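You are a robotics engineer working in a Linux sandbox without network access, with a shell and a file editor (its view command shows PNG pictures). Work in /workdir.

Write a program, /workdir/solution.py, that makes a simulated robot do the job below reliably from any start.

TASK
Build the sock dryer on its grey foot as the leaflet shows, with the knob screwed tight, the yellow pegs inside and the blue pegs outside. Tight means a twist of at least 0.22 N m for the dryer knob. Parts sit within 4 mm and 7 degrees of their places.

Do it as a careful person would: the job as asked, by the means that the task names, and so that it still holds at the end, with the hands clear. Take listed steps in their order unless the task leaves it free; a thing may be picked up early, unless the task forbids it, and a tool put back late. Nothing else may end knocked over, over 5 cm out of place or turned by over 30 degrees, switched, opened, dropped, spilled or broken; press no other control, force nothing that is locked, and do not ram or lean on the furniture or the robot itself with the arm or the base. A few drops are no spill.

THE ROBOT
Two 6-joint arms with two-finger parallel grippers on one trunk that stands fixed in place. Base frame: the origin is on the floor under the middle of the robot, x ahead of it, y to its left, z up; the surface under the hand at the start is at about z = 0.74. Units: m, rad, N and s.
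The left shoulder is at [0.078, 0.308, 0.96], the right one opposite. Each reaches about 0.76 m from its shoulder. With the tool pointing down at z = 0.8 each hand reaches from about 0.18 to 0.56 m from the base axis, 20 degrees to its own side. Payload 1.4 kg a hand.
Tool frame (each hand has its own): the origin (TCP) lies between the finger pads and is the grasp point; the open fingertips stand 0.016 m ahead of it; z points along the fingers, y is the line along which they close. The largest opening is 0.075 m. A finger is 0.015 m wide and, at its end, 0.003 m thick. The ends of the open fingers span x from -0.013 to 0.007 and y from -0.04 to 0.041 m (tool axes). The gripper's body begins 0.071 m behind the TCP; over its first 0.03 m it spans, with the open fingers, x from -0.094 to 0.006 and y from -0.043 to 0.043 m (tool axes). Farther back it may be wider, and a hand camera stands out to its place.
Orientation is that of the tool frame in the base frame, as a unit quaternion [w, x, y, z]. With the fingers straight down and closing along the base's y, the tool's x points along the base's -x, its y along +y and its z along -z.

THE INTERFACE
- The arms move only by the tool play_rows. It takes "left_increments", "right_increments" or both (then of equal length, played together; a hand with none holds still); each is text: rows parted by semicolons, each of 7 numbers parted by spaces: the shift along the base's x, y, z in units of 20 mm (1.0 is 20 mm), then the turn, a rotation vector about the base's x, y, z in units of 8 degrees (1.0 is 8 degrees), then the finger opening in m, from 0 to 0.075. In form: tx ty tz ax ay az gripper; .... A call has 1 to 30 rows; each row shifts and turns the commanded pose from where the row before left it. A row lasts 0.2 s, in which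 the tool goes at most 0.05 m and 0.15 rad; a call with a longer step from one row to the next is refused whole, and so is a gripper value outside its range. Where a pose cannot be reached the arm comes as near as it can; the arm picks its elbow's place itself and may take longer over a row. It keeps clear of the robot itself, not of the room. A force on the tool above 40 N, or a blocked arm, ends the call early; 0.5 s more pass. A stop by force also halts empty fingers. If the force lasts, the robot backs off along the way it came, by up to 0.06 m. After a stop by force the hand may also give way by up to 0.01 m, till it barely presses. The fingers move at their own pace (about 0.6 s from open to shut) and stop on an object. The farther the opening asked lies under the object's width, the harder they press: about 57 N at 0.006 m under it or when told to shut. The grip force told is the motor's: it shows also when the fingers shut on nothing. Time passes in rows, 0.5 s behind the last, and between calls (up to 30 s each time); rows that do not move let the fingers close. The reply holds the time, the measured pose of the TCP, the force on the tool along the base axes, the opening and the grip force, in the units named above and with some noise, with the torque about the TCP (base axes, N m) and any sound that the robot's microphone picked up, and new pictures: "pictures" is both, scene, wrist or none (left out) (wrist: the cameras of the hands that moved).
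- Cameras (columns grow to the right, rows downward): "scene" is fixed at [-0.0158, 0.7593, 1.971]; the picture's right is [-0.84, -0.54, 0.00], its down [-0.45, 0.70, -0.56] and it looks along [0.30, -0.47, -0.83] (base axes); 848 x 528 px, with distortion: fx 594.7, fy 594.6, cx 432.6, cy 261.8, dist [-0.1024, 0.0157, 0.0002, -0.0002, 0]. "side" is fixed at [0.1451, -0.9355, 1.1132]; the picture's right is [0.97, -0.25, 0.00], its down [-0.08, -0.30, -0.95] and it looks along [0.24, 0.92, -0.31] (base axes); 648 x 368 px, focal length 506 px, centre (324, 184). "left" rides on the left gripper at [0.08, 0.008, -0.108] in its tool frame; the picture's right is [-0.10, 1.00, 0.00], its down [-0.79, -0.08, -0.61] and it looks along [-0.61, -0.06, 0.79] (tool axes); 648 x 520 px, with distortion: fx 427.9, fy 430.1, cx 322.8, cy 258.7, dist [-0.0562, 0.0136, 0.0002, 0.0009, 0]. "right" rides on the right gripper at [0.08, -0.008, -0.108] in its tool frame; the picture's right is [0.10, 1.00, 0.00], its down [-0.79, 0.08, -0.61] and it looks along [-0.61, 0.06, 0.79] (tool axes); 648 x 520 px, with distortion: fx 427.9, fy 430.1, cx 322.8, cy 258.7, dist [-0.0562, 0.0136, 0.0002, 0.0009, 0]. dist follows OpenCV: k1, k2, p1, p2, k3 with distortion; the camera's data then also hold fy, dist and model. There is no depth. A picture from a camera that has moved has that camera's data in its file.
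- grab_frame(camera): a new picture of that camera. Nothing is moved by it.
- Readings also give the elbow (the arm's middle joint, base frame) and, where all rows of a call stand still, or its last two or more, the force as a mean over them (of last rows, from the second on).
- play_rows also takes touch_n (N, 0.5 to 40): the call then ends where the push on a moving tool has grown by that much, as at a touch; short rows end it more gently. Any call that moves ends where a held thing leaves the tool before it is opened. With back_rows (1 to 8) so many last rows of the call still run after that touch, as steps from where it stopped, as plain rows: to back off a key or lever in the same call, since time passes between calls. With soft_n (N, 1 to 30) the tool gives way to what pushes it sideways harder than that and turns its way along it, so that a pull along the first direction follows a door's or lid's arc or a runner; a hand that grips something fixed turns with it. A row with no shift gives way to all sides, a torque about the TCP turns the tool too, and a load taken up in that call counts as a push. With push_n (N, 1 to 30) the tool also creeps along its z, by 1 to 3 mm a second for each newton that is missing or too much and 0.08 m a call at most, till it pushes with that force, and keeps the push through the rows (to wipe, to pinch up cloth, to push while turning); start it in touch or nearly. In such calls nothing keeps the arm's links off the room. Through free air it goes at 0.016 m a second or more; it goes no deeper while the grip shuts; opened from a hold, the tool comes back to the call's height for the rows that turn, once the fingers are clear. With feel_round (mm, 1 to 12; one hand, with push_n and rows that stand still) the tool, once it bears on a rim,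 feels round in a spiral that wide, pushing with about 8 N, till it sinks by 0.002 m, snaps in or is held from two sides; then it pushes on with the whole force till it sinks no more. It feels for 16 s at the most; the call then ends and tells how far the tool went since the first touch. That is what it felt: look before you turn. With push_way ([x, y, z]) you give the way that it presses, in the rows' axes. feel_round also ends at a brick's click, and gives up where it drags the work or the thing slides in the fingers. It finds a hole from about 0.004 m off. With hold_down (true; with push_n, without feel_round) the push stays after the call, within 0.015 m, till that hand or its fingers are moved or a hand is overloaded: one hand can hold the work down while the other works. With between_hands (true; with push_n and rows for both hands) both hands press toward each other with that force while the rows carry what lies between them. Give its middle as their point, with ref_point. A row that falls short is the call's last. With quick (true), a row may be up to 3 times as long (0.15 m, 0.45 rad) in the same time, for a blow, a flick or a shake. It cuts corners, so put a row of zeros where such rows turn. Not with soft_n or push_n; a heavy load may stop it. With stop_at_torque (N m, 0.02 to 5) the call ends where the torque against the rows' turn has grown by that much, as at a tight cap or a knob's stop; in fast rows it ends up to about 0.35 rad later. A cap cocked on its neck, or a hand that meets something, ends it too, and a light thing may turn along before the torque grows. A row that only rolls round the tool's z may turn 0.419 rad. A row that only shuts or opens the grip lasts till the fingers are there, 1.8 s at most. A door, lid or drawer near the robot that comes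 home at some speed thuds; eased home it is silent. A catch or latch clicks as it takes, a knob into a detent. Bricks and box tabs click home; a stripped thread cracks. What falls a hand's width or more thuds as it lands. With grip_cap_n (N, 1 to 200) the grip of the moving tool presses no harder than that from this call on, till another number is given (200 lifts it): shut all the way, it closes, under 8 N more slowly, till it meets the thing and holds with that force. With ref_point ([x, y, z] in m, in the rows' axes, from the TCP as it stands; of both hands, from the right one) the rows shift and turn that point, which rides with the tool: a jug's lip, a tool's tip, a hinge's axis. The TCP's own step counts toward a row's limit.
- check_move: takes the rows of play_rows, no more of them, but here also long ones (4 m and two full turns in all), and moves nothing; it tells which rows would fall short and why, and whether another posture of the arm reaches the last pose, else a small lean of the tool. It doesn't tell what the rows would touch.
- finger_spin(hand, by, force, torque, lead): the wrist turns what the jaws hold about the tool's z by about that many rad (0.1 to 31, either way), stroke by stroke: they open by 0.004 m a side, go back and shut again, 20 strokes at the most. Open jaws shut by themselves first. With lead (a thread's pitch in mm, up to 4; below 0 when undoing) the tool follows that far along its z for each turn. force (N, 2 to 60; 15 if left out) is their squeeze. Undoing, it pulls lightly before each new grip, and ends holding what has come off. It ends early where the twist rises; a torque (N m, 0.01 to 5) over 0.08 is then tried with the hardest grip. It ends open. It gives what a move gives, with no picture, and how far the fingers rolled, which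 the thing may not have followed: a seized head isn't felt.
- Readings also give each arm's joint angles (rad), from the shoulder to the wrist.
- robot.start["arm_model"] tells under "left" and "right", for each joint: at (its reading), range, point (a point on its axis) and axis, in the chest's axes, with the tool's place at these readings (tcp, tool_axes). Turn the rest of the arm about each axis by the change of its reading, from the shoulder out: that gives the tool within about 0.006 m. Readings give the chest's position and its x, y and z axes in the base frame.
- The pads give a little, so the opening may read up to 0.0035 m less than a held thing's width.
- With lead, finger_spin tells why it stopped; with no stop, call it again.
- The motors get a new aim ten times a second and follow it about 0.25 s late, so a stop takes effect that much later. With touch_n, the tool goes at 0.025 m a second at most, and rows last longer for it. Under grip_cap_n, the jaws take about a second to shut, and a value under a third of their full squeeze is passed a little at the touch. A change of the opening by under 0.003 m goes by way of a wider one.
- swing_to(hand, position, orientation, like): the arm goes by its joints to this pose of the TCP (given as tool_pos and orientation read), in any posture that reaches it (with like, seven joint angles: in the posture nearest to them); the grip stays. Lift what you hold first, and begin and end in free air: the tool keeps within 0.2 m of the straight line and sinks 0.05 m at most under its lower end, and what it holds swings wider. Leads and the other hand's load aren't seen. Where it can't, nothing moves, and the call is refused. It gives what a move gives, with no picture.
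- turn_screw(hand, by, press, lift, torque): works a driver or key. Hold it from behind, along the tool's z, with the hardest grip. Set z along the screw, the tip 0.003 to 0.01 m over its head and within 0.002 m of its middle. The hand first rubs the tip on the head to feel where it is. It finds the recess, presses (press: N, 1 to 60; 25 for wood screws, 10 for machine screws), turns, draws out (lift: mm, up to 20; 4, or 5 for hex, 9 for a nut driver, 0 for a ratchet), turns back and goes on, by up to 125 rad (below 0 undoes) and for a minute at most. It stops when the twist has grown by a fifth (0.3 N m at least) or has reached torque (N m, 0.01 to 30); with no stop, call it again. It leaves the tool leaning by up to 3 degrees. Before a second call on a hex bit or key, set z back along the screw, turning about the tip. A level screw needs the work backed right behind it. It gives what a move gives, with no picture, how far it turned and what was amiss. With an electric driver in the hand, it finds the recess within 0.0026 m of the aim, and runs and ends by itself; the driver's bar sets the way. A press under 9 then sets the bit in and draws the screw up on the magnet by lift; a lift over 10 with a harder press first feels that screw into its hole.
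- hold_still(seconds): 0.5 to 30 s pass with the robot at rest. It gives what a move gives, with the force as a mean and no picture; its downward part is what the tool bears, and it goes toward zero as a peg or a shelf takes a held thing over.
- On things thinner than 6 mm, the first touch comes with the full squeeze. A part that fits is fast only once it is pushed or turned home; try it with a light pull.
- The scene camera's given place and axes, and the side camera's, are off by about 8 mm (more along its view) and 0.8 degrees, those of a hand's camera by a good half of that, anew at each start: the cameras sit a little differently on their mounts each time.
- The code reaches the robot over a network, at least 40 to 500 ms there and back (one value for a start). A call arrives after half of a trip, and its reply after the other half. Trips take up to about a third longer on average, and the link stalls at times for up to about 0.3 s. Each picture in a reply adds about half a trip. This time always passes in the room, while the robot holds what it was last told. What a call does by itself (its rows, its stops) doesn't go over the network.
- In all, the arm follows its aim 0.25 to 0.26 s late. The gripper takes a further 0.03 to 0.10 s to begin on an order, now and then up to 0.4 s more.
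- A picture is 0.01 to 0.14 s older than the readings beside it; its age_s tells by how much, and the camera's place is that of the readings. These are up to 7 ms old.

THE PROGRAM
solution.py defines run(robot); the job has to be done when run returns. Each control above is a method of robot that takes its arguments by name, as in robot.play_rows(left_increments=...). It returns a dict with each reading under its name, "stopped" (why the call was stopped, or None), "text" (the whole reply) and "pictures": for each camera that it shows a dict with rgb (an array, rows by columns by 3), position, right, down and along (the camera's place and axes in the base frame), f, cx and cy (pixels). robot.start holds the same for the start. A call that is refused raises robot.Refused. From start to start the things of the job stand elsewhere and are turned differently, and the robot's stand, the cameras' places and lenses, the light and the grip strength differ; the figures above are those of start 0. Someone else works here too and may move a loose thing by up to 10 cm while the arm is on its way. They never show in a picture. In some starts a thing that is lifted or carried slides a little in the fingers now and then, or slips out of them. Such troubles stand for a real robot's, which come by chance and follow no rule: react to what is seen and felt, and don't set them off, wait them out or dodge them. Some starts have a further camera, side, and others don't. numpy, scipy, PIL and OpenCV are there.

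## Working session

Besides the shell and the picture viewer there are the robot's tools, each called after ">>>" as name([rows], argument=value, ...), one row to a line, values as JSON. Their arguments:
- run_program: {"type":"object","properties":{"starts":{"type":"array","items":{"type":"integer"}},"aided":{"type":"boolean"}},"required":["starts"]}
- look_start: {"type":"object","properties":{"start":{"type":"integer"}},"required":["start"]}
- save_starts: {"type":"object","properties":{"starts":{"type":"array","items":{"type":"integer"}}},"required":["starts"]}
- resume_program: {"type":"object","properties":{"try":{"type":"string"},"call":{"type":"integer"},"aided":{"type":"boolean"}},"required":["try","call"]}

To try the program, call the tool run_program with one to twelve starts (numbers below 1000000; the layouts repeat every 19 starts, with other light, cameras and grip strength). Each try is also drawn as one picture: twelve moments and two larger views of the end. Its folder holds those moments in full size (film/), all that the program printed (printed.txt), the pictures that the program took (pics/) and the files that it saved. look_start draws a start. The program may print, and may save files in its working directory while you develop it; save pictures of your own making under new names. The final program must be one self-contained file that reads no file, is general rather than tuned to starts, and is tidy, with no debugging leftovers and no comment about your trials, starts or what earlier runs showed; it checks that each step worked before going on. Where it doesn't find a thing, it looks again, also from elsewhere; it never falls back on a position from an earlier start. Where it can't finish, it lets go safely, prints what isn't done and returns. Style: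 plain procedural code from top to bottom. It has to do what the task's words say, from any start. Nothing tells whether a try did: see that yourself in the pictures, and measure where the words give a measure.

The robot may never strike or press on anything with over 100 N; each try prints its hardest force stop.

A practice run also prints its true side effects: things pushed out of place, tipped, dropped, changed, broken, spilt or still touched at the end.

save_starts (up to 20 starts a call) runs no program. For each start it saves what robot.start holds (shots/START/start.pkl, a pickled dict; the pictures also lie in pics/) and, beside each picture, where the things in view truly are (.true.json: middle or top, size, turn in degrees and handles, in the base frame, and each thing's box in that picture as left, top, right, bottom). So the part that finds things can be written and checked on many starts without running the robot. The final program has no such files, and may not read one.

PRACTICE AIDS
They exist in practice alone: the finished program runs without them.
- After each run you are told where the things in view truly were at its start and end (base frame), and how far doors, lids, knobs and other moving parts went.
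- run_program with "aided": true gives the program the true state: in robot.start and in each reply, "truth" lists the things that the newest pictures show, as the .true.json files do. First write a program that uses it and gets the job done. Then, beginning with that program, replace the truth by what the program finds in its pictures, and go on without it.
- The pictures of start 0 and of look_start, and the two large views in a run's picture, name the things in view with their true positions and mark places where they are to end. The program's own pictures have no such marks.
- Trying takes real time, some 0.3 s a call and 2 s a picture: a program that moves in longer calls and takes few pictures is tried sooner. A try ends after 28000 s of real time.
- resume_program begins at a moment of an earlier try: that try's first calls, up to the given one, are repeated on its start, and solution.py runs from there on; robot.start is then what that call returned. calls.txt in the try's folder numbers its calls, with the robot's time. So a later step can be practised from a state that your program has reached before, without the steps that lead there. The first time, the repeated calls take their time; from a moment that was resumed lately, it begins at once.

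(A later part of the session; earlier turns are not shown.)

```bash
cd /workdir && cat src/60_plan.py src/80_job.py
```

```text
# ---------------------------------------------------------------- choosing grips

STANDOFF = 0.045
FINGER_GAP = 0.006
HOVER = 0.016
STROKE = 110 * DEG
AWKWARD = 5.0   # the cost of a grip across the corners; it only serves to move a thing to a better spot


def grips_about(centre, closing, width, depths, cost=0.0, placing=True, step=10):
    """Grips from all round one closing line, as rows: tool pose in the part's frame, width, cost, fit for placing."""
    y = np.array(closing, float)
    down = unit(y * y[2] - UP) if abs(y[2]) < 0.99 else np.array([0, 1.0, 0])
    rows = []
    for angle in np.arange(0, 360, step) * DEG:
        z = np.cos(angle) * down + np.sin(angle) * np.cross(down, y)
        rows += [(frame(np.cross(y, z), y, z, (centre - depth * z) * MM), width * MM, cost + 0.04 * depth, placing) for depth in depths]
    return rows


def list_grips(kind):
    X, Y = np.eye(3)[:2]
    all_round = turns(24)[:, :3, 0]
    if kind == 'foot':
        return [g for y in all_round for g in grips_about(UP * 35, y, 34, [7])]
    if kind == 'dish':
        return [g for y in all_round for g in grips_about(UP * 16, y, 46.3, [7])]
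    if kind == 'knob':
        return [g for y in all_round for g in grips_about(UP * 9, y, 40, [11.5, 13])]
    if kind == 'hub':
        return ([g for y in all_round for g in grips_about(UP * 12, y, 56, [7, 12])] +
                [g for x in all_round[3::6] for s in (1, -1) for g in grips_about(UP * 11 + 20 * x, s * UP, 22, [9], 1, False, 15)])
    if kind == 'post':
        return [g for y in (X, Y, -X, -Y) for z, cost in ((166, 0), (150, 0.3), (105, 0.5), (50, 0.8))
                for g in grips_about(UP * z, y, 16, [4, 11], cost, step=6)]
    if kind == 'arm':
        return ([g for x in (14, 24, 34, 47, 64, 85) for s in (1, -1)
                 for g in grips_about(X * x + UP * 5, s * Y, 18, [6, 10, 13], 0.012 * abs(x - 26))] +
                [g for x, cost in ((14, 0.1), (25, 0), (64, 0), (96, 0.4)) for s in (1, -1)
                 for g in grips_about(X * x + UP * 5, s * UP, 10, [9.5, 13], cost, False)] +
                [g for x in (14, 26, 64, 97) for s in (1, -1) for roll in (-77, -66, -35, -20, 20, 35, 66, 77)
                 for g in grips_about(X * x + UP * 5, s * turn(0, roll * DEG)[:3, 1], 19.5 if abs(roll) < 45 else 14,
                                      [8, 11] if abs(roll) < 45 else [12, 16], AWKWARD, False, 15)])
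    return ([g for z in (7, 8.5, 10) for s in (1, -1) for g in grips_about(UP * z, s * X, 22, [10, 13], 0.15 * (z - 7), step=5)] +
            [g for z in (7, 8.5) for s in (1, -1) for g in grips_about(UP * z, s * Y, 14, [10, 13], 0.15 * (z - 7))] +
            [g for y, width in ((X, 15.5), (-X, 15.5), (Y, 9), (-Y, 9)) for z in (-8, -30)
             for g in grips_about(UP * z, y, width - (z < -20) * abs(y[0]) * 2.5, [8, 13], 0.6, False, 15)])


# For each kind: how deep it goes into its place, the point that goes in first, and the tool's best lean for that.
FITS = dict(foot=(0, (0, 0, 0), 0), dish=(0.0335, (0, 0, 0), 5), post=(0.036, (0, 0, 0), 12), hub=(0.041, (0, 0, 0), 15),
            arm=(0.02, (0, 0, -0.02), 15), knob=(0.009, (0, 0, 0), 20),
            yellow=(0.052, (0, 0, -0.052), 25), blue=(0.052, (0, 0, -0.052), 25))


def grips(kind):
    """The grips that leave the fingers clear of the part itself."""
    model = MODELS[kind]
    if 'grips' not in model:
        poses, widths, costs, placing = (np.array(column) for column in zip(*list_grips(kind)))
        clear = np.min([gap_to(gripper_balls(poses @ shift(-UP * back), widths + 2 * FINGER_GAP), model, EYE)
                        for back in (0, 0.02, STANDOFF)], 0) > 0.0018
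        lean = np.arctan2(-poses[:, 2, 0], -poses[:, 2, 2]) / DEG
        placing &= (lean > -25) & (lean < 66)
        extra = np.where(placing, 0.5 * ((lean - FITS[kind][2]) / 25) ** 2, np.inf)
        model['grips'] = dict(pose=poses[clear], width=widths[clear], cost=costs[clear], placing=extra[clear],
                              firm=np.where(costs < AWKWARD, costs, np.inf)[clear])
    return model['grips']


def reach_cost(hand, poses):
    """poses: for each choice, the key poses of the tool. Gives the cost of reaching them, and the joint angles."""
    q = joints_for(hand, poses, 2)
    room = slack(q).min(-1)
    return np.where(room > 0.05, 4 * np.maximum(0.3 - room, 0), np.inf), q


def stance_costs(hand, poses, openings, costs, ignore, count=300, least=0.0018, room=ROOM):
    """Adds the costs of reach and of tight room to the cheapest choices; all others become infinite."""
    total = np.full(len(poses), np.inf)
    some = np.nonzero(np.isfinite(costs))[0]
    reach, q = reach_cost(hand, poses[some])
    order = np.argsort(costs[some] + reach)[:np.isfinite(reach).sum()]
    for first in range(0, len(order), count):
        k = order[first:first + count]
        gap = clearance(arm_balls(hand, q[k], poses[some[k]], openings[some[k], None]), ignore, room).min(1)
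        total[some[k]] = np.where(gap > least, costs[some[k]] + reach[k] + 60 * np.maximum(0.006 - gap, 0), np.inf)
        if np.isfinite(total).sum() > count / 3:
            break
    return total


def lift_for(name):
    """How far a thing has to go straight up before it is free."""
    on = PARTS[name]['on']
    return 0.004 if name == 'foot' else 0.04 if on is None else 0.055 if name in ('post', 'hub') else 0.066


def taking_costs(hand, name, T, costs, count=300, room=ROOM):
    """The cost of each grip for taking a thing up from the pose T, or setting it down there."""
    table = grips(PARTS[name]['kind'])
    at = T @ table['pose']
    keys = np.stack([at, at @ shift(-UP * 0.02), at @ shift(-UP * STANDOFF), shift(UP * lift_for(name)) @ at], 1)
    costs = np.where(at[:, 2, 2] < -0.2, costs + 0.5 * (1 + at[:, 2, 2]), np.inf)
    return stance_costs(hand, keys, table['width'] + 2 * FINGER_GAP, costs, [name], count, room=room)


def placing_costs(hand, name, poses, widths, costs, goals, count=300, least=0.0018):
    """The cost of each grip (rows) for fitting the thing at each goal (columns)."""
    at = (np.array(goals)[None] @ poses[:, None]).reshape(-1, 4, 4)
    over = shift(UP * (FITS[PARTS[name]['kind']][0] + HOVER)) @ at
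    keys = [at, at @ shift(-UP * 0.035), over]
    if PARTS[name]['kind'] == 'knob':
        keys += [goals[0] @ turn(2, -angle) @ inv(goals[0]) @ at for angle in (STROKE / 2, STROKE)]
    keys = np.stack(keys, 1)
    total = stance_costs(hand, keys, np.repeat(widths + 0.008, len(goals)), np.repeat(costs, len(goals)), [name], count, least)
    return total.reshape(len(poses), len(goals))


def plan_direct(name, goals, T=None):
    """The best way to take a thing and fit it with one grip: cost, hand, the grip's number, the goal's number."""
    table, T = grips(PARTS[name]['kind']), PARTS[name]['T'] if T is None else T
    best = (np.inf, None, None, None)
    for hand in SIDE:
        costs = taking_costs(hand, name, T, table['cost'] + table['placing'] + PARTS[name]['failed'], 600)
        some = np.argsort(costs)[:min(np.isfinite(costs).sum(), 4000 // len(goals))]
        if len(some):
            total = placing_costs(hand, name, table['pose'][some], table['width'][some], costs[some], goals)
            k, goal = np.unravel_index(total.argmin(), total.shape)
            best = min(best, (total.min(), hand, some[k], goal), key=lambda b: b[0])
    return best


def spread_choice(costs, poses, count):
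    """Cheap grips that differ from each other."""
    chosen, apart = [], np.full(len(poses), 1.5)
    for _ in range(min(count, np.isfinite(costs).sum())):
        chosen.append(np.where(apart > 0, costs - 1.2 * apart, np.inf).argmin())
        apart = np.minimum(apart, (np.abs(poses - poses[chosen[-1]])[:, :3] @ [0.5, 0.5, 0.5, 20]).max(1))
    return np.array(chosen, int)


def plan_meeting(name, giver, held, held_width, takes, take_costs, tries=3):
    """Where the other hand can take a thing over: cost, the taker's grip number, the thing's pose."""
    table, taker, random = grips(PARTS[name]['kind']), OTHER[giver], STATE['random']
    backs = shift(-UP * np.array([[0], [0.02], [STANDOFF]]))
    giving = gripper_balls(held @ backs, held_width + 2 * FINGER_GAP)
    taking = gripper_balls(table['pose'][takes, None] @ backs, table['width'][takes, None] + 2 * FINGER_GAP)
    gaps = np.minimum(gap_between(taking, (giving[0][0], giving[1])).min(1), gap_between((taking[0][:, :1], taking[1]), giving).min(1))
    costs = np.where(gaps > 0.012, take_costs + 25 * np.maximum(0.03 - gaps, 0), np.inf)
    count = 600 * tries
    best = (np.inf, None, None)
    for k in np.argsort(costs)[:min(np.isfinite(costs).sum(), tries)]:
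        R = turn(2, random.uniform(-np.pi, np.pi, count)) @ turn(1, np.pi - random.uniform(0, 1.5, count))
        T = R @ turn(2, random.uniform(-np.pi, np.pi, count)) @ inv(held)
        T = T[(T @ table['pose'][takes[k]])[:, 2, 2] < 0.1]
        T = shift(random.uniform([0.26, -0.22, 0.83], [0.5, 0.25, 1.05], (len(T), 3))) @ T
        keys = {giver: (T @ held)[:, None] @ backs[::2], taker: (T @ table['pose'][takes[k]])[:, None] @ backs[::2]}
        reach = {hand: reach_cost(hand, keys[hand]) for hand in SIDE}
        total = costs[k] + reach[giver][0] + reach[taker][0] + 2 * (T[:, 2, 3] - 0.83)
        some = np.argsort(total)[:min(np.isfinite(total).sum(), 60)]
        if len(some):
            balls = {hand: arm_balls(hand, reach[hand][1][some], keys[hand][some], 0.04) for hand in SIDE}
            wrists = [(centres[:, 0, ABOVE_GRIPPER], radii[ABOVE_GRIPPER]) for centres, radii in balls.values()]
            gap = np.min([clearance(b, [name]).min(1) for b in balls.values()] +
                         [clearance(load_balls(name, T[some]), [name]), gap_between(*wrists) + 0.01], 0)
            total = np.where(gap > 0.025, total[some], np.inf)
            best = min(best, (total.min(), takes[k], T[some[total.argmin()]]), key=lambda b: b[0])
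    return best


def takers(hand, name, goals):
    """Grips with which a hand could fit the thing, and their costs."""
    table = grips(PARTS[name]['kind'])
    some = np.nonzero(np.isfinite(table['placing']))[0]
    costs = placing_costs(hand, name, table['pose'][some], table['width'][some], (table['cost'] + table['placing'])[some],
                          goals[::1 + len(goals) // 9], 1800).min(1)
    chosen = spread_choice(costs, table['pose'][some], 40)
    return some[chosen], costs[chosen]


def plan_hand_over(name, goals):
    """The best way to take a thing with one hand and fit it with the other: cost, the first hand, its grip's number."""
    table = grips(PARTS[name]['kind'])
    best = (np.inf, None, None)
    for giver in SIDE:
        costs = taking_costs(giver, name, PARTS[name]['T'], table['firm'] + PARTS[name]['failed'], 1500)
        gives = spread_choice(costs, table['pose'], 14)
        takes, take_costs = takers(OTHER[giver], name, goals) if len(gives) else ([], [])
        for k in gives if len(takes) else []:
            if costs[k] + take_costs.min() < best[0]:
                meeting = plan_meeting(name, giver, table['pose'][k], table['width'][k], takes, take_costs)
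                best = min(best, (costs[k] + meeting[0], giver, k), key=lambda b: b[0])
    return best


# ---------------------------------------------------------------- where the parts belong

SOCKET_FLOOR = 0.016


def places_for(kind):
    """The free places for a part of this kind, as (thing it goes on, its pose in that thing's frame)."""
    if kind == 'dish':
        return [('foot', shift(UP * 0.0185) @ T) for T in turns(24)]
    if kind == 'post':
        return [('foot', shift(UP * SOCKET_FLOOR) @ T) for T in turns(4)]
    if kind == 'hub':
        return [('post', shift(UP * 0.177) @ T) for T in turns(4)]
    if kind == 'knob':
        return [('hub', shift(UP * 0.032) @ T) for T in turns(24)]
    if kind == 'arm':
        places = [('hub', T @ shift([0.0181, 0, 0.022])) for T in turns(4)]
    else:
        places = [(arm, shift([SLOTS[kind == 'blue'], 0, 0.01]) @ T) for arm in fitted('arm') for T in turns(2)]
    filled = [PARTS[name]['T'][:3, 3] for name in fitted(kind)]
    return [(on, seat) for on, seat in places if all(norm((PARTS[on]['T'] @ seat)[:3, 3] - p) > 0.015 for p in filled)]


def goals_for(kind):
    return [PARTS[on]['T'] @ seat for on, seat in places_for(kind)]


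# ---------------------------------------------------------------- making room

BEST_SITE = np.array([0.295, 0.025])
DRYER_ROOM = make_model(TEAL, [MODELS['dish']['edges'][:, :14]], [(0, 0, 119, 0, 18, 33), (0, 0, 70, 0, 0, 18), (0, 0, 12, 0, 33, 232)])
DRYER_BLOCKS = np.vstack([DRYER_ROOM['blocks'], np.array([0, 0, 121, 0, 215, 225]) * MM])
SMALL = ('arm', 'hub', 'knob')


def way_gap(name, sites):
    """For each site, the gap between a thing and the foot on its way there, and between it and the dish there."""
    foot, part = PARTS['foot']['T'][:3, 3], PARTS[name]
    ways = shift(foot + np.linspace(0, 1, 9)[:, None, None] * (sites - foot))
    gaps = gap_to(load_balls('foot', ways), part['model'], part['T'])
    balls = stuffing(DRYER_ROOM)
    return np.where(gaps[1:].min(0) < gaps[0] - 0.001, gaps[1:].min(0), 0.05), gap_to((sites[:, None] + balls[:, :3], balls[:, 3]), part['model'], part['T'])


def choose_site():
    """Where the dryer is built: both hands must reach its top, and the dish needs room."""
    sites = np.mgrid[0.29:0.4:0.01, -0.04:0.14:0.01, TABLE:TABLE + 0.5].reshape(3, -1).T
    costs = norm((sites[:, :2] - BEST_SITE) * [60, 30])
    for name, part in PARTS.items():
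        if name != 'foot' and part['on'] is None:
            way, room = way_gap(name, sites)
            if part['kind'] in SMALL:
                costs += 0.5 * ((way < 0.012) | (room < 0.022))
            else:
                costs += 400 * np.maximum(0.012 - way, 0) + (name != 'dish') * 400 * np.maximum(0.014 - room, 0)
    return sites[costs.argmin()]


def with_dryer(site):
    return np.vstack([ROOM, DRYER_BLOCKS + [site[0], site[1], 0, 0, TABLE, TABLE]])


def within_reach(name, room):
    costs = grips(PARTS[name]['kind'])['firm']
    return any((np.isfinite(taking_costs(hand, name, PARTS[name]['T'], costs, room=room))).sum() > 3 for hand in SIDE)


def free_spots(name, pose, turning):
    """Poses like this one on free spots of the table, well clear of the dryer and of the foot's way; the best first."""
    part, site, random = PARTS[name], STATE['site'], STATE['random']
    centres, radii = load_balls(name, pose)
    places = random.uniform([0.26, -0.48, 0], [0.55, 0.5, 0], (900, 3)) + UP * (TABLE - (centres[:, 2] - radii).min())
    spots = shift(places) @ turn(2, random.normal(0, turning, len(places))) @ shift(carry(pose, part['model']['middle']) * [-1, -1, 0]) @ pose
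    balls = load_balls(name, spots)
    gap = np.min([clearance(balls, [name], ROOM[1:]), gap_to(balls, DRYER_ROOM, shift(site))] +
                 [gap_to(balls, MODELS['foot'], shift(p)) for p in np.linspace(PARTS['foot']['T'][:3, 3], site, 5)], 0)
    liking = 4 * norm((places - middle_of(part))[:, :2]) + 3 * np.maximum(places[:, 0] - 0.42, 0) + 60 * (0.05 - gap) + 9 * (gap < 0.02)
    return spots[np.argsort(liking)[:min((gap > 0.02).sum(), 50)]]


def move_aside(name):
    """Lays a small part on a free spot."""
    part, table = PARTS[name], grips(PARTS[name]['kind'])
    spots = free_spots(name, part['T'], 1.2)
    best = (np.inf, None, None, None)
    for hand in SIDE:
        costs = taking_costs(hand, name, part['T'], table['cost'] + part['failed'])
        for rank, spot in enumerate(spots):
            if costs.min() + 0.03 * rank < best[0]:
                total = taking_costs(hand, name, spot, costs, 60, with_dryer(STATE['site'])) + 0.03 * rank
                best = min(best, (total.min(), hand, total.argmin(), spot), key=lambda b: b[0])
    _, hand, number, spot = best
    if hand is None:
        raise Trouble('no way to move the ' + name)
    print('aside', name, hand, '%.1f' % _)  # DEBUG
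    take_up(hand, name, number)
    set_down(hand, spot)


def set_down(hand, spot):
    H = HANDS[hand]
    name = H['holds']
    travel(hand, shift(UP * 0.035) @ spot @ inv(H['grasp']))
    slide_to(hand, shift(UP * 0.006) @ spot @ inv(H['grasp']))
    press(hand, [shift(-UP * 0.003) @ spot @ inv(H['grasp'])], [NONE])
    let_go(hand, 'loose', back=STANDOFF)
    PARTS[name].update(failed=0, misses=0)
    note(name, spot, [])
    note(name, locate(take_picture(hand), name), [])


def put_away(hand):
    """Lays down what a hand holds: in a pose in which it rests, or else as it is held."""
    H = HANDS[hand]
    part = PARTS[H['holds']]
    rests = (AS_LAID_OUT.get(part['kind'], []) + FALLEN.get(part['kind'], []))[::4]
    for poses in (rests, [part['T']]):
        spots = np.array([T for on, T, _ in part['homes'] if on is None] + [T for pose in poses for T in free_spots(H['holds'], pose, 3)] + [EYE])
        at = spots @ inv(H['grasp'])
        costs = stance_costs(hand, np.stack([at, at @ shift(-UP * STANDOFF), shift(UP * 0.04) @ at], 1), np.full(len(at), H['held_width'] + 0.01),
                             4 * norm(spots[:, :3, 3] - part['T'][:3, 3]), [H['holds']])
        if np.isfinite(costs.min()):
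            return set_down(hand, spots[costs.argmin()])
    raise Trouble('no place to lay the %s down' % H['holds'])


def slide_foot(site):
    """The foot is too heavy to lift; it is drawn over the table by its boss, and turned square to the robot."""
    table, start = grips('foot'), PARTS['foot']['T']
    goal = shift(site) @ turn(2, heading(start) - wrap(heading(start), np.pi / 2))
    best = (np.inf, None, None)
    for hand in SIDE:
        costs = table['cost'] + table['placing'] + 0.2 * (hand == 'right') + PARTS['foot']['failed']
        for share in (0, 0.5, 1):
            costs = taking_costs(hand, 'foot', blend(start, goal, share), costs, 600)
        best = min(best, (costs.min(), hand, costs.argmin()), key=lambda b: b[0])
    _, hand, number = best
    if hand is None:
        raise Trouble('cannot reach the foot')
    take(hand, 'foot', number)
    target = goal @ inv(HANDS[hand]['grasp'])
    if gap_to_other_hand(hand, gripper_balls(target, OPEN)) < 0.045:
        park(OTHER[hand])
    upright, lead = tool(hand), lead_for(hand, UP * 6.0, middle_of(PARTS['foot']))
    for _ in range(40):
        now = error_about(upright[:3, 3], tool(hand), upright) * [1, 1, 0, 0, 0, 1]
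        miss = error_about(upright[:3, 3], target, upright) * [1, 1, 0, 0, 0, 1] - now
        if norm(miss[:3]) < 0.0055 and abs(miss[5]) < 3 * DEG or norm(STATE['reply'][hand + '_ft_force']) > 26:
            break
        share = min(1, 0.016 / (norm(miss[:3]) + 1e-9), 0.2 / (abs(miss[5]) + 1e-9))
        step = shift(upright[:3, 3]) @ delta(now + share * miss) @ shift(-upright[:3, 3]) @ upright
        aims = np.linspace(HANDS[hand]['q'], joints_for(hand, step), 4)[[1, 2, 3, 3]] + lead
        if send({hand: links(hand, aims)[3]}):
            break
        lead = aims[-1] - HANDS[hand]['q']
    let_go(hand, 'loose', back=STANDOFF)
    T = PARTS['foot']['T']
    note('foot', shift([*T[:2, 3], TABLE]) @ turn(2, heading(T)), [])
    set_opening(hand, OPEN)
    set_pose('foot', locate(look(hand), 'foot'))


def make_room():
    """One move toward a clear site with the foot on it."""
    if holder():
        return put_away(holder())
    if missing():
        search([])
    if 'foot' not in PARTS:
        raise Trouble('cannot find the foot')
    site, foot = STATE.setdefault('site', choose_site()), PARTS['foot']['T']
    placed = norm(foot[:3, 3] - site) < 0.012 and abs(wrap(heading(foot), np.pi / 2)) < 7 * DEG
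    small = [name for name, part in PARTS.items() if part['kind'] in SMALL]
    for name in small:
        way, room = way_gap(name, (foot[:3, 3] if placed else site)[None])
        if way[0] < 0.012 or room[0] < (0.012 if placed else 0.022):
            return move_aside(name)
    if not placed:
        return slide_foot(site)
    for name in small:
        if not PARTS[name].get('reach_checked'):
            PARTS[name]['reach_checked'] = True
            if not within_reach(name, with_dryer(site)) and within_reach(name, ROOM):
                return move_aside(name)
    STATE['room_made'] = True


# ---------------------------------------------------------------- the job

ORDER = ('dish', 'post', 'hub', 'arm', 'knob', 'yellow', 'blue')


def holder():
    return next((hand for hand in SIDE if HANDS[hand]['holds']), None)


def fetch(kind):
    """Takes up the part of this kind that is easiest to fit."""
    loose = [name for name in names_of(kind) if PARTS[name]['state'] == 'loose']
    if not loose:
        search([])
        raise Trouble('no %s at hand' % kind)
    goals = goals_for(kind)
    cost, hand, number, _, name = min([(*plan_direct(name, goals), name) for name in loose], key=lambda p: p[0])
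    for other in loose if cost > 3.5 else []:
        cost, hand, number, name = min((cost, hand, number, name), (*plan_hand_over(other, goals), other), key=lambda p: p[0])
        if np.isfinite(cost):
            break
    if hand is None:
        return move_aside(loose[STATE['random'].integers(len(loose))])
    print('take', name, hand, '%.1f' % cost)  # DEBUG
    take_up(hand, name, number)


def check_seat(pic, name):
    """Makes sure by sight that a part which has been let go sits in its place."""
    part = PARTS[name]
    off = seen_offset(pic, name)
    if off is None or norm(off) > 0.003:
        points = np.vstack([carry(PARTS[n]['T'], PARTS[n]['model']['edges'][::5, :3]) for n in (name, part['on'])])
        far = 0.4 if name in ('dish', 'post', 'hub') else 0.3
        again = seen_offset(picture_of(points, far - 0.1, far, [name, part['on']], liking=lambda sight: -np.abs(sight[:, 2] + 0.65)), name)
        off = again if off is None or again is not None and norm(again) < norm(off) else off
    if off is not None and norm(off) > 0.1:
        lose(name)
        raise Trouble('the %s is not in its place' % name)
    if off is not None and off[2] > (0.012 if name == 'knob' else 0.0035):
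        part.update(state='loose', T=part['T'] @ shift(off))
        raise Trouble('the %s is not home' % name)


def fit_one(kind):
    """Fits one more part of this kind, going on from whatever a hand holds."""
    if holder() and PARTS[HANDS[holder()]['holds']]['kind'] != kind:
        return put_away(holder())
    if not holder():
        return fetch(kind)
    hand = holder()
    place = choose_place(hand)
    if place is None:
        hand = hand_over(hand, goals_for(kind))
        place = choose_place(hand)
    if place is None:
        raise Trouble('cannot reach the place of the ' + kind)
    on, seat = place
    name = HANDS[hand]['holds']
    put_in(hand, on, seat)
    PARTS[name]['seat'] = seat
    let_go(hand, 'fitted', on)
    set_pose(name, PARTS[on]['T'] @ seat)
    check_seat(take_picture(hand), name)


def back_off(hand):
    """Draws a hand out of a tight place: a held thing goes up, empty fingers open a little and go back."""
    H = HANDS[hand]
    if not H['holds'] and H['opening'] == 0 and H['width'] > 0.004:
        relax(hand, H['width'] + 0.01)
    for _ in range(3):
        if clearance(present_balls(hand, H['q'])) < 0.006:
            ways = [shift(UP * 0.025) @ tool(hand)] + [tool(hand) @ shift(-UP * 0.03)] * (not H['holds'])
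            slide_to(hand, max(ways, key=lambda T: clearance(gripper_balls(T, H['width']))), 0.008, free=False)


def look_for(name, part):
    """Looks for a part that has left the fingers, first in the holes that it came from or was going to."""
    for on, T, state in part['homes']:
        if on in PARTS and norm(carry(T, part['model']['middle']) - STATE['lost_at']) < 0.09:
            pic = picture_of(carry(T, part['model']['edges'][::3, :3]), 0.2, 0.32, [on])
            found = track(pic, part['model'], T, [0.004] * 3 + [0.03] * 3, 0.01)
            if found['score'] > 0.55 and found['count'] > 15:
                add_part(name, part['kind'], found['T'], on)
                return
    search([], STATE['lost_at'])


def recover(troubles):
    """After a trouble: the hands back off, what is lost is looked for, and a grip that keeps failing is given up."""
    slipped = [(H['holds'], PARTS[H['holds']]) for hand, H in HANDS.items() if has_slipped(hand)]
    for name, _ in slipped:
        HANDS[holder()]['holds'] = None
        lose(name)
    for hand in SIDE:
        back_off(hand)
    for name, part in slipped:
        look_for(name, part)
    if 'lost_at' in STATE and missing() and not slipped:
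        search([], STATE.pop('lost_at'))
    for hand in free_hands() if troubles > 1 else []:
        park(hand)
    if holder() and troubles % 4 == 0:
        put_away(holder())


def next_step():
    """The first step of the leaflet that is still open: its name, the function that works on it and its arguments."""
    if not STATE.get('room_made'):
        return 'the foot', make_room
    for kind in ORDER:
        if kind == 'yellow' and 'twist' not in PARTS['knob']:
            return 'tightening the knob', tighten
        if len(fitted(kind)) < WANTED[kind]:
            return '%s %d' % (kind, len(fitted(kind)) + 1), fit_one, kind
    return None


def build():
    """Works on the open steps in their order; gives up when one of them keeps failing."""
    rounds, troubles, troubled = {}, {}, False
    while next_step() or troubled:
        name, step, *arguments = next_step() or ('the end', None)
        rounds[name] = rounds.get(name, 0) + 1
        if rounds[name] > 30:
            raise Trouble('gave up on ' + name)
        try:
            if troubled:
                troubles[name] = troubles.get(name, 0) + 1
                recover(troubles[name])
            else:
                step(*arguments)
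            troubled = False
        except Trouble as trouble:
            print('trying again:', trouble)
            troubled = True
```

```bash
cd /workdir && cat src/70_handle.py
```

```text
# ---------------------------------------------------------------- taking things

IN_GRIP = [0.003, 0.0007, 0.003, 0.015, 0.1, 0.025]
SLID_IN_GRIP = [0.02, 0.0007, 0.02, 0.015, 0.7, 0.025]


def observe(pic, name, doubt=FINE, reach=0.008, guess=None):
    model, within = appearance(name)
    return track(pic, model, PARTS[name]['T'] if guess is None else guess, doubt, reach, within)


def look(hand):
    """A new picture; the things at rest in it refine the calibration."""
    pic = take_picture(hand)
    for name, part in PARTS.items():
        if part['mark'] and name != 'leaflet' and range_to(pic, middle_of(part)) < 0.45:
            model, within = appearance(name)
            if best_views([pic], model, part['T'], within):
                found = observe(pic, name)
                if found['score'] > 0.62 and found['count'] > 40 and found['strain'] < 2.5:
                    add_sighting(pic, part['mark'], found)
    calibrate(1)
    return place_camera(pic)


def locate(pic, name):
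    """Where a loose thing lies, from a close picture. If it isn't there any more, it is searched for."""
    part = PARTS[name]
    if part['on'] in FIXTURES:
        found = observe(pic, part['on'])
        if found['match'] > 0.45:
            set_pose(part['on'], found['T'])
        own = track(pic, HEADS.get(part['kind'], part['model']), part['T'], [0.001] * 3 + [0.015] * 3, 0.002, [name, part['on']])
        return own['T'] if own['match'] > 0.5 else part['T']
    guesses = [part['T'] @ turn(2, yaw * DEG) for yaw in ((0, 22, 45, 68) if name in ('foot', 'hub') else (0,))]
    doubt = FINE if part['mark'] else [0.006] * 3 + [0.1] * 3
    found = max((observe(pic, name, doubt, guess=T) for T in guesses), key=lambda f: f['count'])
    if found['score'] < 0.72 and not part['on']:
        rests = AS_LAID_OUT.get(part['kind'], []) + FALLEN.get(part['kind'], [])
        middle = middle_of(part)
        place = shift([*middle[:2], level_at(middle)]) @ turn(2, long_heading(name))
        _, T, fits = identify([pic], part['model'], place, rests, leave_out=[name])
        if T is not None and fits[0][1]['score'] > found['score'] + 0.08:
            found = fits[0][1]
            note(name, T, fits)
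    if found['score'] < 0.45 and found['match'] < 0.7:
        lose(name)
        search([pic], STATE['lost_at'])
        raise Trouble('the %s is not where it was' % name)
    return found['T']


def lose(name):
    STATE['lost_at'] = middle_of(PARTS[name])
    forget(name)


def level_at(point):
    """The height of the table there, or of the dish's floor."""
    dish = PARTS['dish']['T'] if 'dish' in PARTS else shift(UP)
    inside = 0.02 < norm((point - dish[:3, 3])[:2]) < 0.11 and point[2] > dish[2, 3]
    return dish[2, 3] + 0.0032 if inside else TABLE


def long_heading(name):
    axis = PARTS[name]['T'][:3, 0 if PARTS[name]['kind'] in ('arm', 'hub', 'foot', 'knob', 'dish') else 2]
    return np.arctan2(axis[1], axis[0])


def close_on(hand, name, at, grip, width, awkward=False):
    """Goes from the standoff to the pose 'at', shuts the fingers and checks that they have the thing."""
    H = HANDS[hand]
    stopped = slide_to(hand, at @ shift(-UP * 0.016))
    settle(hand, at @ shift(-UP * 0.016), 1.5 * MM, tries=2)
    stopped = stopped or slide_to(hand, at, 0.008, free=False)
    if not stopped and norm((tool(hand) - at)[:3, 3]) < 0.006:
        settle(hand, at, 1.1 * MM, tries=3)
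        off = twist(inv(at) @ tool(hand))
        fingers(hand, 0)
        if -0.004 < H['width'] - width < 0.0025 or awkward and 0.007 < H['width'] < 0.022:
            H.update(holds=name, held_width=H['width'], grasp=inv(grip @ delta(off * [1, 0, 1, 0, 1, 0])))
            part = PARTS[name]
            if part['state'] == 'loose':
                part['homes'] = [(part['on'], part['T'], 'loose')]
            part.update(state='held', on=None, mark=None)
            take_reading(hand, H['motors'])
            return
    relax(hand, width + 2 * FINGER_GAP)
    slide_to(hand, tool(hand) @ shift(-UP * STANDOFF))
    raise Trouble('could not grip the ' + name)


def set_opening(hand, opening):
    if abs(HANDS[hand]['opening'] - opening) > 0.001:
        fingers(hand, opening)


def take(hand, name, number):
    """Grips a thing at rest with the grip of that number."""
    part, table = PARTS[name], grips(PARTS[name]['kind'])
    grip, width = table['pose'][number], table['width'][number]
    planned = part['T']
    if HANDS[hand]['opening'] > width + 2 * FINGER_GAP:
        set_opening(hand, width + 2 * FINGER_GAP)
    travel(hand, planned @ grip @ shift(-UP * STANDOFF))
    set_opening(hand, width + 2 * FINGER_GAP)
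    T = locate(look(hand), name)
    moved = error_about(middle_of(part), T, planned)
    if norm(moved[:3]) > 0.008 or norm(moved[3:]) > 9 * DEG:
        if part['on'] is None:
            note(name, T, [])
        raise Trouble('the %s lies otherwise than thought' % name)
    set_pose(name, T)
    try:
        close_on(hand, name, T @ grip, grip, width, table['cost'][number] >= AWKWARD)
    except Trouble:
        part['failed'] = part['failed'] + 0.5 * (np.abs(table['pose'] - grip).max((1, 2)) < 0.2)
        raise


def take_up(hand, name, number):
    lift = lift_for(name)
    take(hand, name, number)
    slide_to(hand, shift(UP * lift) @ tool(hand), 0.008, free=False)
    if grips(PARTS[name]['kind'])['cost'][number] < AWKWARD:
        see_held(take_picture(hand))


def see_held(pic):
    """Measures how the thing sits in the fingers; it may have slid or swung in them."""
    H = HANDS[pic['hand']]
    name, pad = H['holds'], pic['tool'] @ shift(UP * 0.008)
    model, guess = PARTS[name]['model'], pic['tool'] @ H['grasp']
    covers = covers_for(pic, carry(guess, model['middle']), model['size'], [name], 0)
    found = NO_FIT
    for swings, reach, doubt in (([0], 8, IN_GRIP), (np.arange(-45, 46, 5), 50, SLID_IN_GRIP)):
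        starts = scan(pic, model, [pad @ turn(1, swing * DEG) @ inv(pad) @ guess for swing in swings], reach, covers)
        fits = [fit(pic, model, guess, pad, doubt, covers, start, (8, 6, 4, 3, 2, 2)) for _, start in starts[:3]]
        found = max([found] + fits, key=lambda f: (f['score'] + f['match']) * min(f['count'], 60) - 6 * (reach > 8 and f is not found))
        if found['match'] > 0.72:
            break
    if found['match'] < 0.4:
        raise Trouble('cannot see the %s in the fingers' % name)
    H['grasp'] = inv(pic['tool']) @ found['T']
    PARTS[name]['T'] = found['T']
    return found


def let_go(hand, state, on=None, back=0.035):
    """Opens the fingers a little and draws them back."""
    H = HANDS[hand]
    relax(hand)
    PARTS[H['holds']].update(state=state, on=on)
    H['holds'] = None
    fingers(hand, H['held_width'] + 0.0095)
    slide_to(hand, tool(hand) @ shift(-UP * back), 0.01)


def hand_over(giver, goals):
    """Passes the held thing to the other hand, which grips it so that it can fit it."""
    H, taker = HANDS[giver], OTHER[giver]
    name = H['holds']
    table = grips(PARTS[name]['kind'])
    takes, costs = takers(taker, name, goals)
    _, number, T = plan_meeting(name, giver, inv(H['grasp']), H['held_width'], takes, costs, 8) if len(takes) else (0, None, None)
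    if number is None:
        raise Trouble('no way to hand the %s over' % name)
    grip, width = table['pose'][number], table['width'][number]
    travel(giver, T @ inv(H['grasp']))
    if HANDS[taker]['opening'] > width + 2 * FINGER_GAP:
        set_opening(taker, width + 2 * FINGER_GAP)
    see_held(take_picture(giver))
    travel(taker, PARTS[name]['T'] @ grip @ shift(-UP * STANDOFF))
    set_opening(taker, width + 2 * FINGER_GAP)
    found = observe(take_picture(taker), name, [0.004] * 3 + [0.025] * 3, 0.012)
    if found['match'] < 0.5:
        raise Trouble('the %s hand cannot see the %s' % (taker, name))
    close_on(taker, name, found['T'] @ grip, grip, width)
    H['holds'] = None
    fingers(giver, H['held_width'] + 2 * FINGER_GAP)
    slide_to(giver, tool(giver) @ shift(-UP * STANDOFF))
    see_held(take_picture(taker))
    return taker


# ---------------------------------------------------------------- fitting things

FIRST_DOUBT = np.diag(np.array([0.005, 0.005, 0.003, 0.015, 0.015, 0.06]) ** 2)
DRIFT = np.diag(np.repeat([0.0005, 0.003], 3) ** 2)


def spread_at(found, spread, point):
    """The uncertainty of a fit, as shift and turn about the point in base axes."""
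    R, arm = found['axes'][:3, :3], point - found['axes'][:3, 3]
    move = np.block([[R, np.cross(R.T, arm).T], [0 * R, R]])
    return move @ spread @ move.T


def tip_of(name):
    return carry(PARTS[name]['T'], FITS[PARTS[name]['kind']][1])


def align(hand, on, pic):
    """Corrects the pose of the thing 'on' relative to the held one; tells whether the picture shows both."""
    name = HANDS[hand]['holds']
    held = see_held(pic) if pic['hand'] == hand else observe(pic, name, [0.004] * 3 + [0.015] * 3, 0.01)
    if held['match'] < 0.5:
        return False
    change, tip = held['T'] @ inv(PARTS[name]['T']), tip_of(name)
    aim = observe(pic, on, [0.005, 0.005, 0.002, 0.02, 0.02, 0.06], 0.009, change @ PARTS[on]['T'])
    print('    align', pic['hand'][0], '%d %d n%d' % (held['match'] * 100, aim['match'] * 100, aim['count']), end=' ')  # DEBUG
    if aim['match'] < 0.55 or aim['count'] < 18:
        return False
    sight = unit(tip - pic['T'][:3, 3])
    noise = np.diag(np.repeat([0.15 * MM, 0.006], 3) ** 2)
    noise[:3, :3] += np.outer(sight, sight) * (1.5 * MM) ** 2
    noise += spread_at(held, held['spread'], tip) + spread_at(aim, np.linalg.inv(aim['information']), tip)
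    doubt = STATE['doubt'] + DRIFT
    gain = doubt @ np.linalg.inv(doubt + noise)
    step = gain @ error_about(tip, inv(change) @ aim['unbiased'], PARTS[on]['T'])
    print((step * [1e3, 1e3, 1e3, 57, 57, 57]).round(1))  # DEBUG
    set_pose(on, shift(tip) @ delta(step) @ shift(-tip) @ PARTS[on]['T'])
    STATE.update(doubt=doubt - gain @ doubt, last_sight=unit(sight * [1, 1, 0]))
    return True


def watch(hand, on, mouth):
    """A picture of the place where the held thing goes in, by the other hand and from a new side."""
    name = HANDS[hand]['holds']
    points = np.vstack([carry(PARTS[n]['T'], PARTS[n]['model']['edges'][:, :3]) for n in (name, on)])
    points = points[np.argsort(norm(points - mouth))[:160:2]]
    return picture_of(points, 0.16, 0.28, [name, on],
                      liking=lambda sight: -np.abs(sight @ STATE['last_sight']) - 1.5 * np.abs(sight[:, 2] + 0.6))


def press(hand, goals, forces, step=0.003):
    """Aims the soft arm through poses that may lie inside what it meets, while its load's tip pushes with these forces."""
    tip, path = tip_of(HANDS[hand]['holds']), []
    leads = [lead_for(hand, force, tip) for force in forces]
    for a, b, before, lead in zip([tool(hand), *goals], goals, [0 * leads[0], *leads], leads):
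        leg = straight(hand, b, a, step)
        if slack(leg).min() < -0.02:
            raise Trouble('out of reach')
        path += list((leg + np.linspace(before, lead, len(leg)))[1:])
    return follow({hand: [*path, path[-1]]}, free=False)


def choose_place(hand):
    """The free place that the hand can best reach with its present grip, or None."""
    H = HANDS[hand]
    kind, grip = PARTS[H['holds']]['kind'], inv(H['grasp'])
    table = grips(kind)
    if not np.isfinite(table['placing'][np.abs(table['pose'] - grip)[:, :3].dot([1, 1, 1, 20]).sum(1).argmin()]):
        return None
    costs = placing_costs(hand, H['holds'], grip[None], np.array([H['held_width']]), np.zeros(1), goals_for(kind), least=-0.001)[0]
    return places_for(kind)[costs.argmin()] if np.isfinite(costs.min()) else None


def over_place(hand, on, seat, height, aside=(0, 0), tilt=(0, 0, 0)):
    """The tool's pose when the held thing is this far from its place, and turned about its tip (base axes)."""
    H = HANDS[hand]
    home = PARTS[on]['T'] @ seat
    tip = carry(home, FITS[PARTS[H['holds']]['kind']][1])
    return shift(tip + home[:3, 2] * height) @ delta([*aside[:2], 0, *tilt]) @ shift(-tip) @ home @ inv(H['grasp'])


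def off_place(name, on, seat):
    """How far a thing's tip is from its place, in the place's axes."""
    return carry(inv(PARTS[on]['T'] @ seat), tip_of(name)) - FITS[PARTS[name]['kind']][1]


def line_up(hand, on, seat, thorough):
    """Looks at the held thing and its place; the other hand looks too if the holder can't see both, or if asked."""
    depth, tip, _ = FITS[PARTS[HANDS[hand]['holds']]['kind']]
    seen = align(hand, on, take_picture(hand))
    for _ in range(2):
        if thorough or not seen:
            thorough = False
            seen = align(hand, on, watch(hand, on, carry(PARTS[on]['T'] @ seat, UP * depth + tip))) or seen
    return seen


EDGE_FIRST = dict(dish=-8 * DEG, yellow=10 * DEG, blue=10 * DEG)


def work(hand, on, seat, steps, pace=0.003):
    """Each step gives the tip's height over its place, its shift aside, its tilt and its push."""
    press(hand, [over_place(hand, on, seat, *step[:3]) for step in steps], [step[3] for step in steps], pace)
    print('   ', (off_place(HANDS[hand]['holds'], on, seat) / MM).round(1), np.round(STATE['reply'][hand + '_ft_force']), end='')  # DEBUG
    return off_place(HANDS[hand]['holds'], on, seat)[2]


def poise(hand, goal):
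    """Brings the held thing's tip to rest at the goal."""
    H = HANDS[hand]
    tip = carry(H['grasp'], FITS[PARTS[H['holds']]['kind']][1])
    slide_to(hand, goal, 0.006)
    settle(hand, goal, 0.55 * MM + 0.003 * norm(tip), tip, 4)


def peck(hand, on, seat):
    """Lowers the held thing straight onto its place."""
    depth = FITS[PARTS[HANDS[hand]['holds']]['kind']][0]
    poise(hand, over_place(hand, on, seat, depth + 0.003))
    print('\n  peck', HANDS[hand]['holds'], hand[0], (off_place(HANDS[hand]['holds'], on, seat) / MM).round(1), end='')  # DEBUG
    return work(hand, on, seat, [(depth - 0.004, NONE, NONE, NONE), (depth - 0.003, NONE, NONE, -2 * UP)])


def draw_in(hand, on, seat, mouth, way):
    """A blunt thing goes in edge first: it is tilted, drawn over the mouth till it catches, and set upright."""
    tilt = EDGE_FIRST[PARTS[HANDS[hand]['holds']]['kind']] * np.cross(UP, way)
    poise(hand, over_place(hand, on, seat, mouth + 0.003, -0.0045 * way, tilt))
    print('\n  draw', HANDS[hand]['holds'], hand[0], (off_place(HANDS[hand]['holds'], on, seat) / MM).round(1), end='')  # DEBUG
    work(hand, on, seat, [(mouth - 0.001, -0.0045 * way, tilt, -0.6 * UP), (mouth - 0.001, -0.004 * way, tilt, way - 0.6 * UP),
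                          (mouth - 0.002, 0.005 * way, tilt, 2 * way - 0.6 * UP)], 0.0015)
    return work(hand, on, seat, [(mouth - 0.002, 0.003 * way, tilt, way - 2 * UP), (mouth - 0.004, 0.002 * way, 0.5 * tilt, 0.5 * way - 2.5 * UP),
                                 (mouth - 0.006, NONE, NONE, -2.5 * UP)])


def sway(hand, on, seat, height, down, sideways, tilt, twisting):
    """Bears down on the held thing while pushing and tilting it all round and turning it to and fro."""
    angles = np.linspace(0, 4 * np.pi, 25)
    ways = np.sqrt(np.sin(angles / 4).clip(0))[:, None] * turn(2, angles)[:, :3, 0]
    print('\n  sway', down, end='')  # DEBUG
    return work(hand, on, seat, [(height, NONE, tilt * np.cross(UP, way) + UP * twisting * norm(way) * np.sin(1.5 * angle), sideways * way - down * UP)
                                 for angle, way in zip(angles, ways)], 0.007)


def has_entered(hand, on, seat):
    name = HANDS[hand]['holds']
    off = off_place(name, on, seat)
    return off[2] < FITS[PARTS[name]['kind']][0] - 0.005 and norm(off[:2]) < 0.008


def enter_place(hand, on, seat, attempt):
    """One attempt to get the held thing's tip into its place."""
    kind = PARTS[HANDS[hand]['holds']]['kind']
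    mouth = peck(hand, on, seat)
    if kind in EDGE_FIRST and not has_entered(hand, on, seat):
        way = (PARTS[on]['T'] @ seat @ turn(2, np.pi / 2 + attempt * (np.pi if kind in HEADS else 2.4)))[:3, 0]
        mouth = draw_in(hand, on, seat, mouth, way)
    if not has_entered(hand, on, seat):
        sway(hand, on, seat, mouth - 0.001, 2, 1.6, 0, 3 * DEG)
    return has_entered(hand, on, seat)


def push_home(hand, on, seat):
    """Pushes a thing that has entered its place straight down, and rocks it on where it sticks."""
    print('\n  push', end='')  # DEBUG
    height = work(hand, on, seat, [(0, NONE, NONE, -1.5 * UP)], 0.004)
    for force in (3, 4, 6, 8):
        if height < 0.0012:
            break
        before, height = height, sway(hand, on, seat, max(height - 0.006, -0.001), force, 0.4, 2 * DEG, 1.5 * DEG)
        if height < 0.003 and before - height < 0.0006:
            break
    relax(hand)


def put_in(hand, on, seat):
    """Brings the held thing over its place, lines it up by sight and lowers it till it is home."""
    name = HANDS[hand]['holds']
    depth, tip, _ = FITS[PARTS[name]['kind']]
    mouth = carry(seat, UP * depth + tip)
    set_pose(on, shift(carry(PARTS[on]['T'], mouth)) @ turn(2, heading(PARTS[on]['T'])) @ shift(-mouth))
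    PARTS[name]['homes'][1:] = [(on, PARTS[on]['T'] @ seat, 'fitted')]
    STATE.update(doubt=FIRST_DOUBT, last_sight=np.zeros(3))
    travel(hand, over_place(hand, on, seat, depth + HOVER))
    if name == 'dish':
        see_held(take_picture(hand))
    elif not line_up(hand, on, seat, False):
        find_dryer()
        raise Trouble('the place of the %s is not where it was' % name)
    for attempt in range(5):
        if name != 'dish':
            slide_to(hand, over_place(hand, on, seat, depth + 0.005), 0.006)
            line_up(hand, on, seat, attempt % 3 == 2)
        if name == 'knob':
            peck(hand, on, seat)
            if catch_thread(hand, on, seat):
                return
        elif enter_place(hand, on, seat, attempt):
            set_pose(on, shift((PARTS[on]['T'] @ seat)[:3, :3] @ (off_place(name, on, seat) * [0.7, 0.7, 0])) @ PARTS[on]['T'])
            for _ in range(2):
                push_home(hand, on, seat)
                align(hand, on, take_picture(hand))
                print('  home', (off_place(name, on, seat) / MM).round(1))  # DEBUG
                if off_place(name, on, seat)[2] < 0.0028:
                    return
            if name in FALL_HOME and off_place(name, on, seat)[2] < 0.012:
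                return
        draw_out(hand, on, seat)
    find_dryer()
    raise Trouble('the %s does not go in' % name)


FALL_HOME = ('dish', 'post', 'hub')


def draw_out(hand, on, seat):
    """Lifts the held thing clear of its place; it is rocked meanwhile, so that it doesn't take the dryer along."""
    name = HANDS[hand]['holds']
    depth = FITS[PARTS[name]['kind']][0]
    for _ in range(4):
        height = off_place(name, on, seat)[2]
        if height < depth + 0.004:
            heights = np.linspace(height, depth + 0.009, int((depth + 0.009 - height) / 0.002) + 2)[1:]
            print('\n  out', end='')  # DEBUG
            work(hand, on, seat, [(h, NONE, 1.5 * DEG * (h < depth) * turn(2, k)[:3, 0], NONE) for k, h in enumerate(heights)], 0.007)


def seen_offset(pic, name):
    """How far the picture puts a fitted thing's tip from its place, or None if it doesn't show both."""
    part = PARTS[name]
    under = observe(pic, part['on'], [0.004] * 3 + [0.02, 0.02, 0.05])
    if under['match'] < 0.55 or under['count'] < 18:
        return None
    place = under['T'] @ part['seat']
    found = observe(pic, name, [0.0007, 0.0007, 0.006, 0.02, 0.02, 0.04], 0.006, place)
    print('    check', name, '%d %d' % (under['match'] * 100, found['match'] * 100), (error_about(place[:3, 3], found['T'], place) * [1e3, 1e3, 1e3, 57, 57, 57]).round(1))  # DEBUG
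    return carry(inv(place), found['T'][:3, 3]) if found['match'] > 0.5 else UP


def find_dryer():
    """Finds the dryer anew by its uppermost parts, first where it was and then round about."""
    root = 'hub' if fitted('hub') else 'post' if fitted('post') else 'foot'
    names = [root] + [name for name, part in PARTS.items() if part['state'] == 'fitted' and part['on'] == root]
    model = joined(PARTS[root]['model'], [(PARTS[name]['model'], PARTS[name]['seat']) for name in names[1:]])
    before = shift(PARTS[root]['T'][:3, 3]) @ turn(2, heading(PARTS[root]['T']))
    rests = turn(2, np.arange(-42, 45, 6) * DEG)
    for far in (0.3, 0.4):
        pic = picture_of(carry(before, model['edges'][::6, :3]), far - 0.08, far, names)
        for away in [np.zeros(3), *(0.06 * turns(8)[:, :3, 0] if far > 0.35 else [])]:
            support, T, fits = identify([pic], model, shift(away) @ before, rests, away.any(), names)
            if support > 0.5:
                print('  dryer', '%d' % (support * 100), (error_about(before[:3, 3], fits[0][1]['T'], before) * [1e3, 1e3, 1e3, 57, 57, 57]).round(1))  # DEBUG
                if norm((T - before)[:2, 3]) > 0.008 or root == 'foot':
                    note('foot', T @ inv(before) @ PARTS['foot']['T'], [])
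                set_pose(root, T)
                for name in names[1:]:
                    set_pose(name, T @ PARTS[name]['seat'])
                return
    raise Trouble('cannot see the dryer')


# ---------------------------------------------------------------- the knob

TIGHT = 0.45   # as the motors read it: the 0.22 N m that is asked for, the joints' own friction and a reserve


def round_the_stud(hand, axis, grip, angles, height):
    """Joint angles with which the leaning hand goes clockwise round the stud."""
    return joints_for(hand, axis @ shift(UP * height) @ turn(2, -np.asarray(angles)) @ grip)


def catch_thread(hand, on, seat):
    """Gives the knob its first stroke; tells whether it then sits on the stud."""
    H = HANDS[hand]
    follow({hand: round_the_stud(hand, PARTS[on]['T'] @ seat, inv(H['grasp']), np.linspace(0, STROKE, 24)[[*range(1, 24), 23]], 0)}, free=False)
    relax(hand)
    STATE['doubt'] = FIRST_DOUBT
    seen = line_up(hand, on, seat, False)
    off = off_place('knob', on, seat)
    print('  thread', (off / MM).round(1))  # DEBUG
    return seen and norm(off[:2]) < 0.002 and off[2] < 0.011


def twist_on_knob(hand, axis):
    """The twist against turning clockwise that the motors read."""
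    reply = STATE['reply']
    return (reply[hand + '_torque'] + np.cross(tool(hand)[:3, 3] - axis[:3, 3], reply[hand + '_ft_force'])) @ axis[:3, 2]


def lean_on_knob(hand, axis, grip):
    """Leads the soft wrist farther and farther round till the twist is reached; gives the twist."""
    for lead in np.arange(0.06, 0.21, 0.02):
        turned = -heading(inv(axis) @ tool(hand) @ inv(grip))
        follow({hand: round_the_stud(hand, axis, grip, [turned + lead] * 3, -0.002)}, free=False)
        print('  lead %.2f %.1f %.2f' % (lead, turned / DEG, twist_on_knob(hand, axis)), STATE['reply'][hand + '_torque'], STATE['reply'][hand + '_ft_force'])  # DEBUG
        if twist_on_knob(hand, axis) > TIGHT:
            break
    return twist_on_knob(hand, axis)


def tighten():
    """Turns the knob down stroke by stroke till it holds the twist."""
    table, knob = grips('knob'), PARTS['knob']
    some = np.nonzero(np.isfinite(table['placing']))[0]
    costs = {hand: placing_costs(hand, 'knob', table['pose'][some], table['width'][some] + 0.006, (table['cost'] + table['placing'])[some],
                                 [knob['T']])[:, 0] for hand in SIDE}
    hand = min(SIDE, key=lambda h: costs[h].min() + 0.5 * parked(h))
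    if not np.isfinite(costs[hand].min()):
        raise Trouble('cannot reach the knob')
    grip, opening = table['pose'][some[costs[hand].argmin()]], table['width'][0] + 0.014
    set_opening(hand, opening)
    travel(hand, knob['T'] @ grip @ shift(-UP * STANDOFF))
    found = observe(take_picture(hand), 'hub', [0.004] * 3 + [0.015, 0.015, 0.06])
    if found['match'] < 0.5:
        find_dryer()
        raise Trouble('cannot see the hub')
    set_pose('hub', shift(found['T'][:3, 3]) @ turn(2, heading(found['T'])))
    axis, twists = knob['T'], [0]
    slide_to(hand, axis @ shift(UP * 0.003) @ grip, free=False)
    for _ in range(30):
        fingers(hand, 0)
        if HANDS[hand]['width'] < 0.033:
            lose('knob')
            raise Trouble('the knob has left the stud')
        path = round_the_stud(hand, axis, grip, np.linspace(0, STROKE, 22)[[*range(1, 22), 21]], -0.003)
        if follow({hand: path}, free=False, stop_at_torque=0.3):
            twists.append(lean_on_knob(hand, axis, grip))
        turned = -heading(inv(axis) @ tool(hand) @ inv(grip))
        print('  stroke %d %.2f' % (turned / DEG, twist_on_knob(hand, axis)), ((inv(axis) @ tool(hand) @ inv(grip))[:3, 3] / MM).round(1), HANDS[hand]['width'])  # DEBUG
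        relax(hand, opening)
        if twists[-1] > TIGHT or sum(twist > 0.75 * TIGHT for twist in twists) >= 3:
            break
        follow({hand: paced(hand, round_the_stud(hand, axis, grip, np.linspace(turned, 0, 12), 0.002))})
    slide_to(hand, tool(hand) @ shift(-UP * STANDOFF))
    off = seen_offset(take_picture(hand), 'knob')
    find_dryer()
    if max(twists) < 0.75 * TIGHT or off is not None and 0.003 < off[2] < 0.02:
        raise Trouble('the knob is not tight yet')
    knob['twist'] = max(twists)
```

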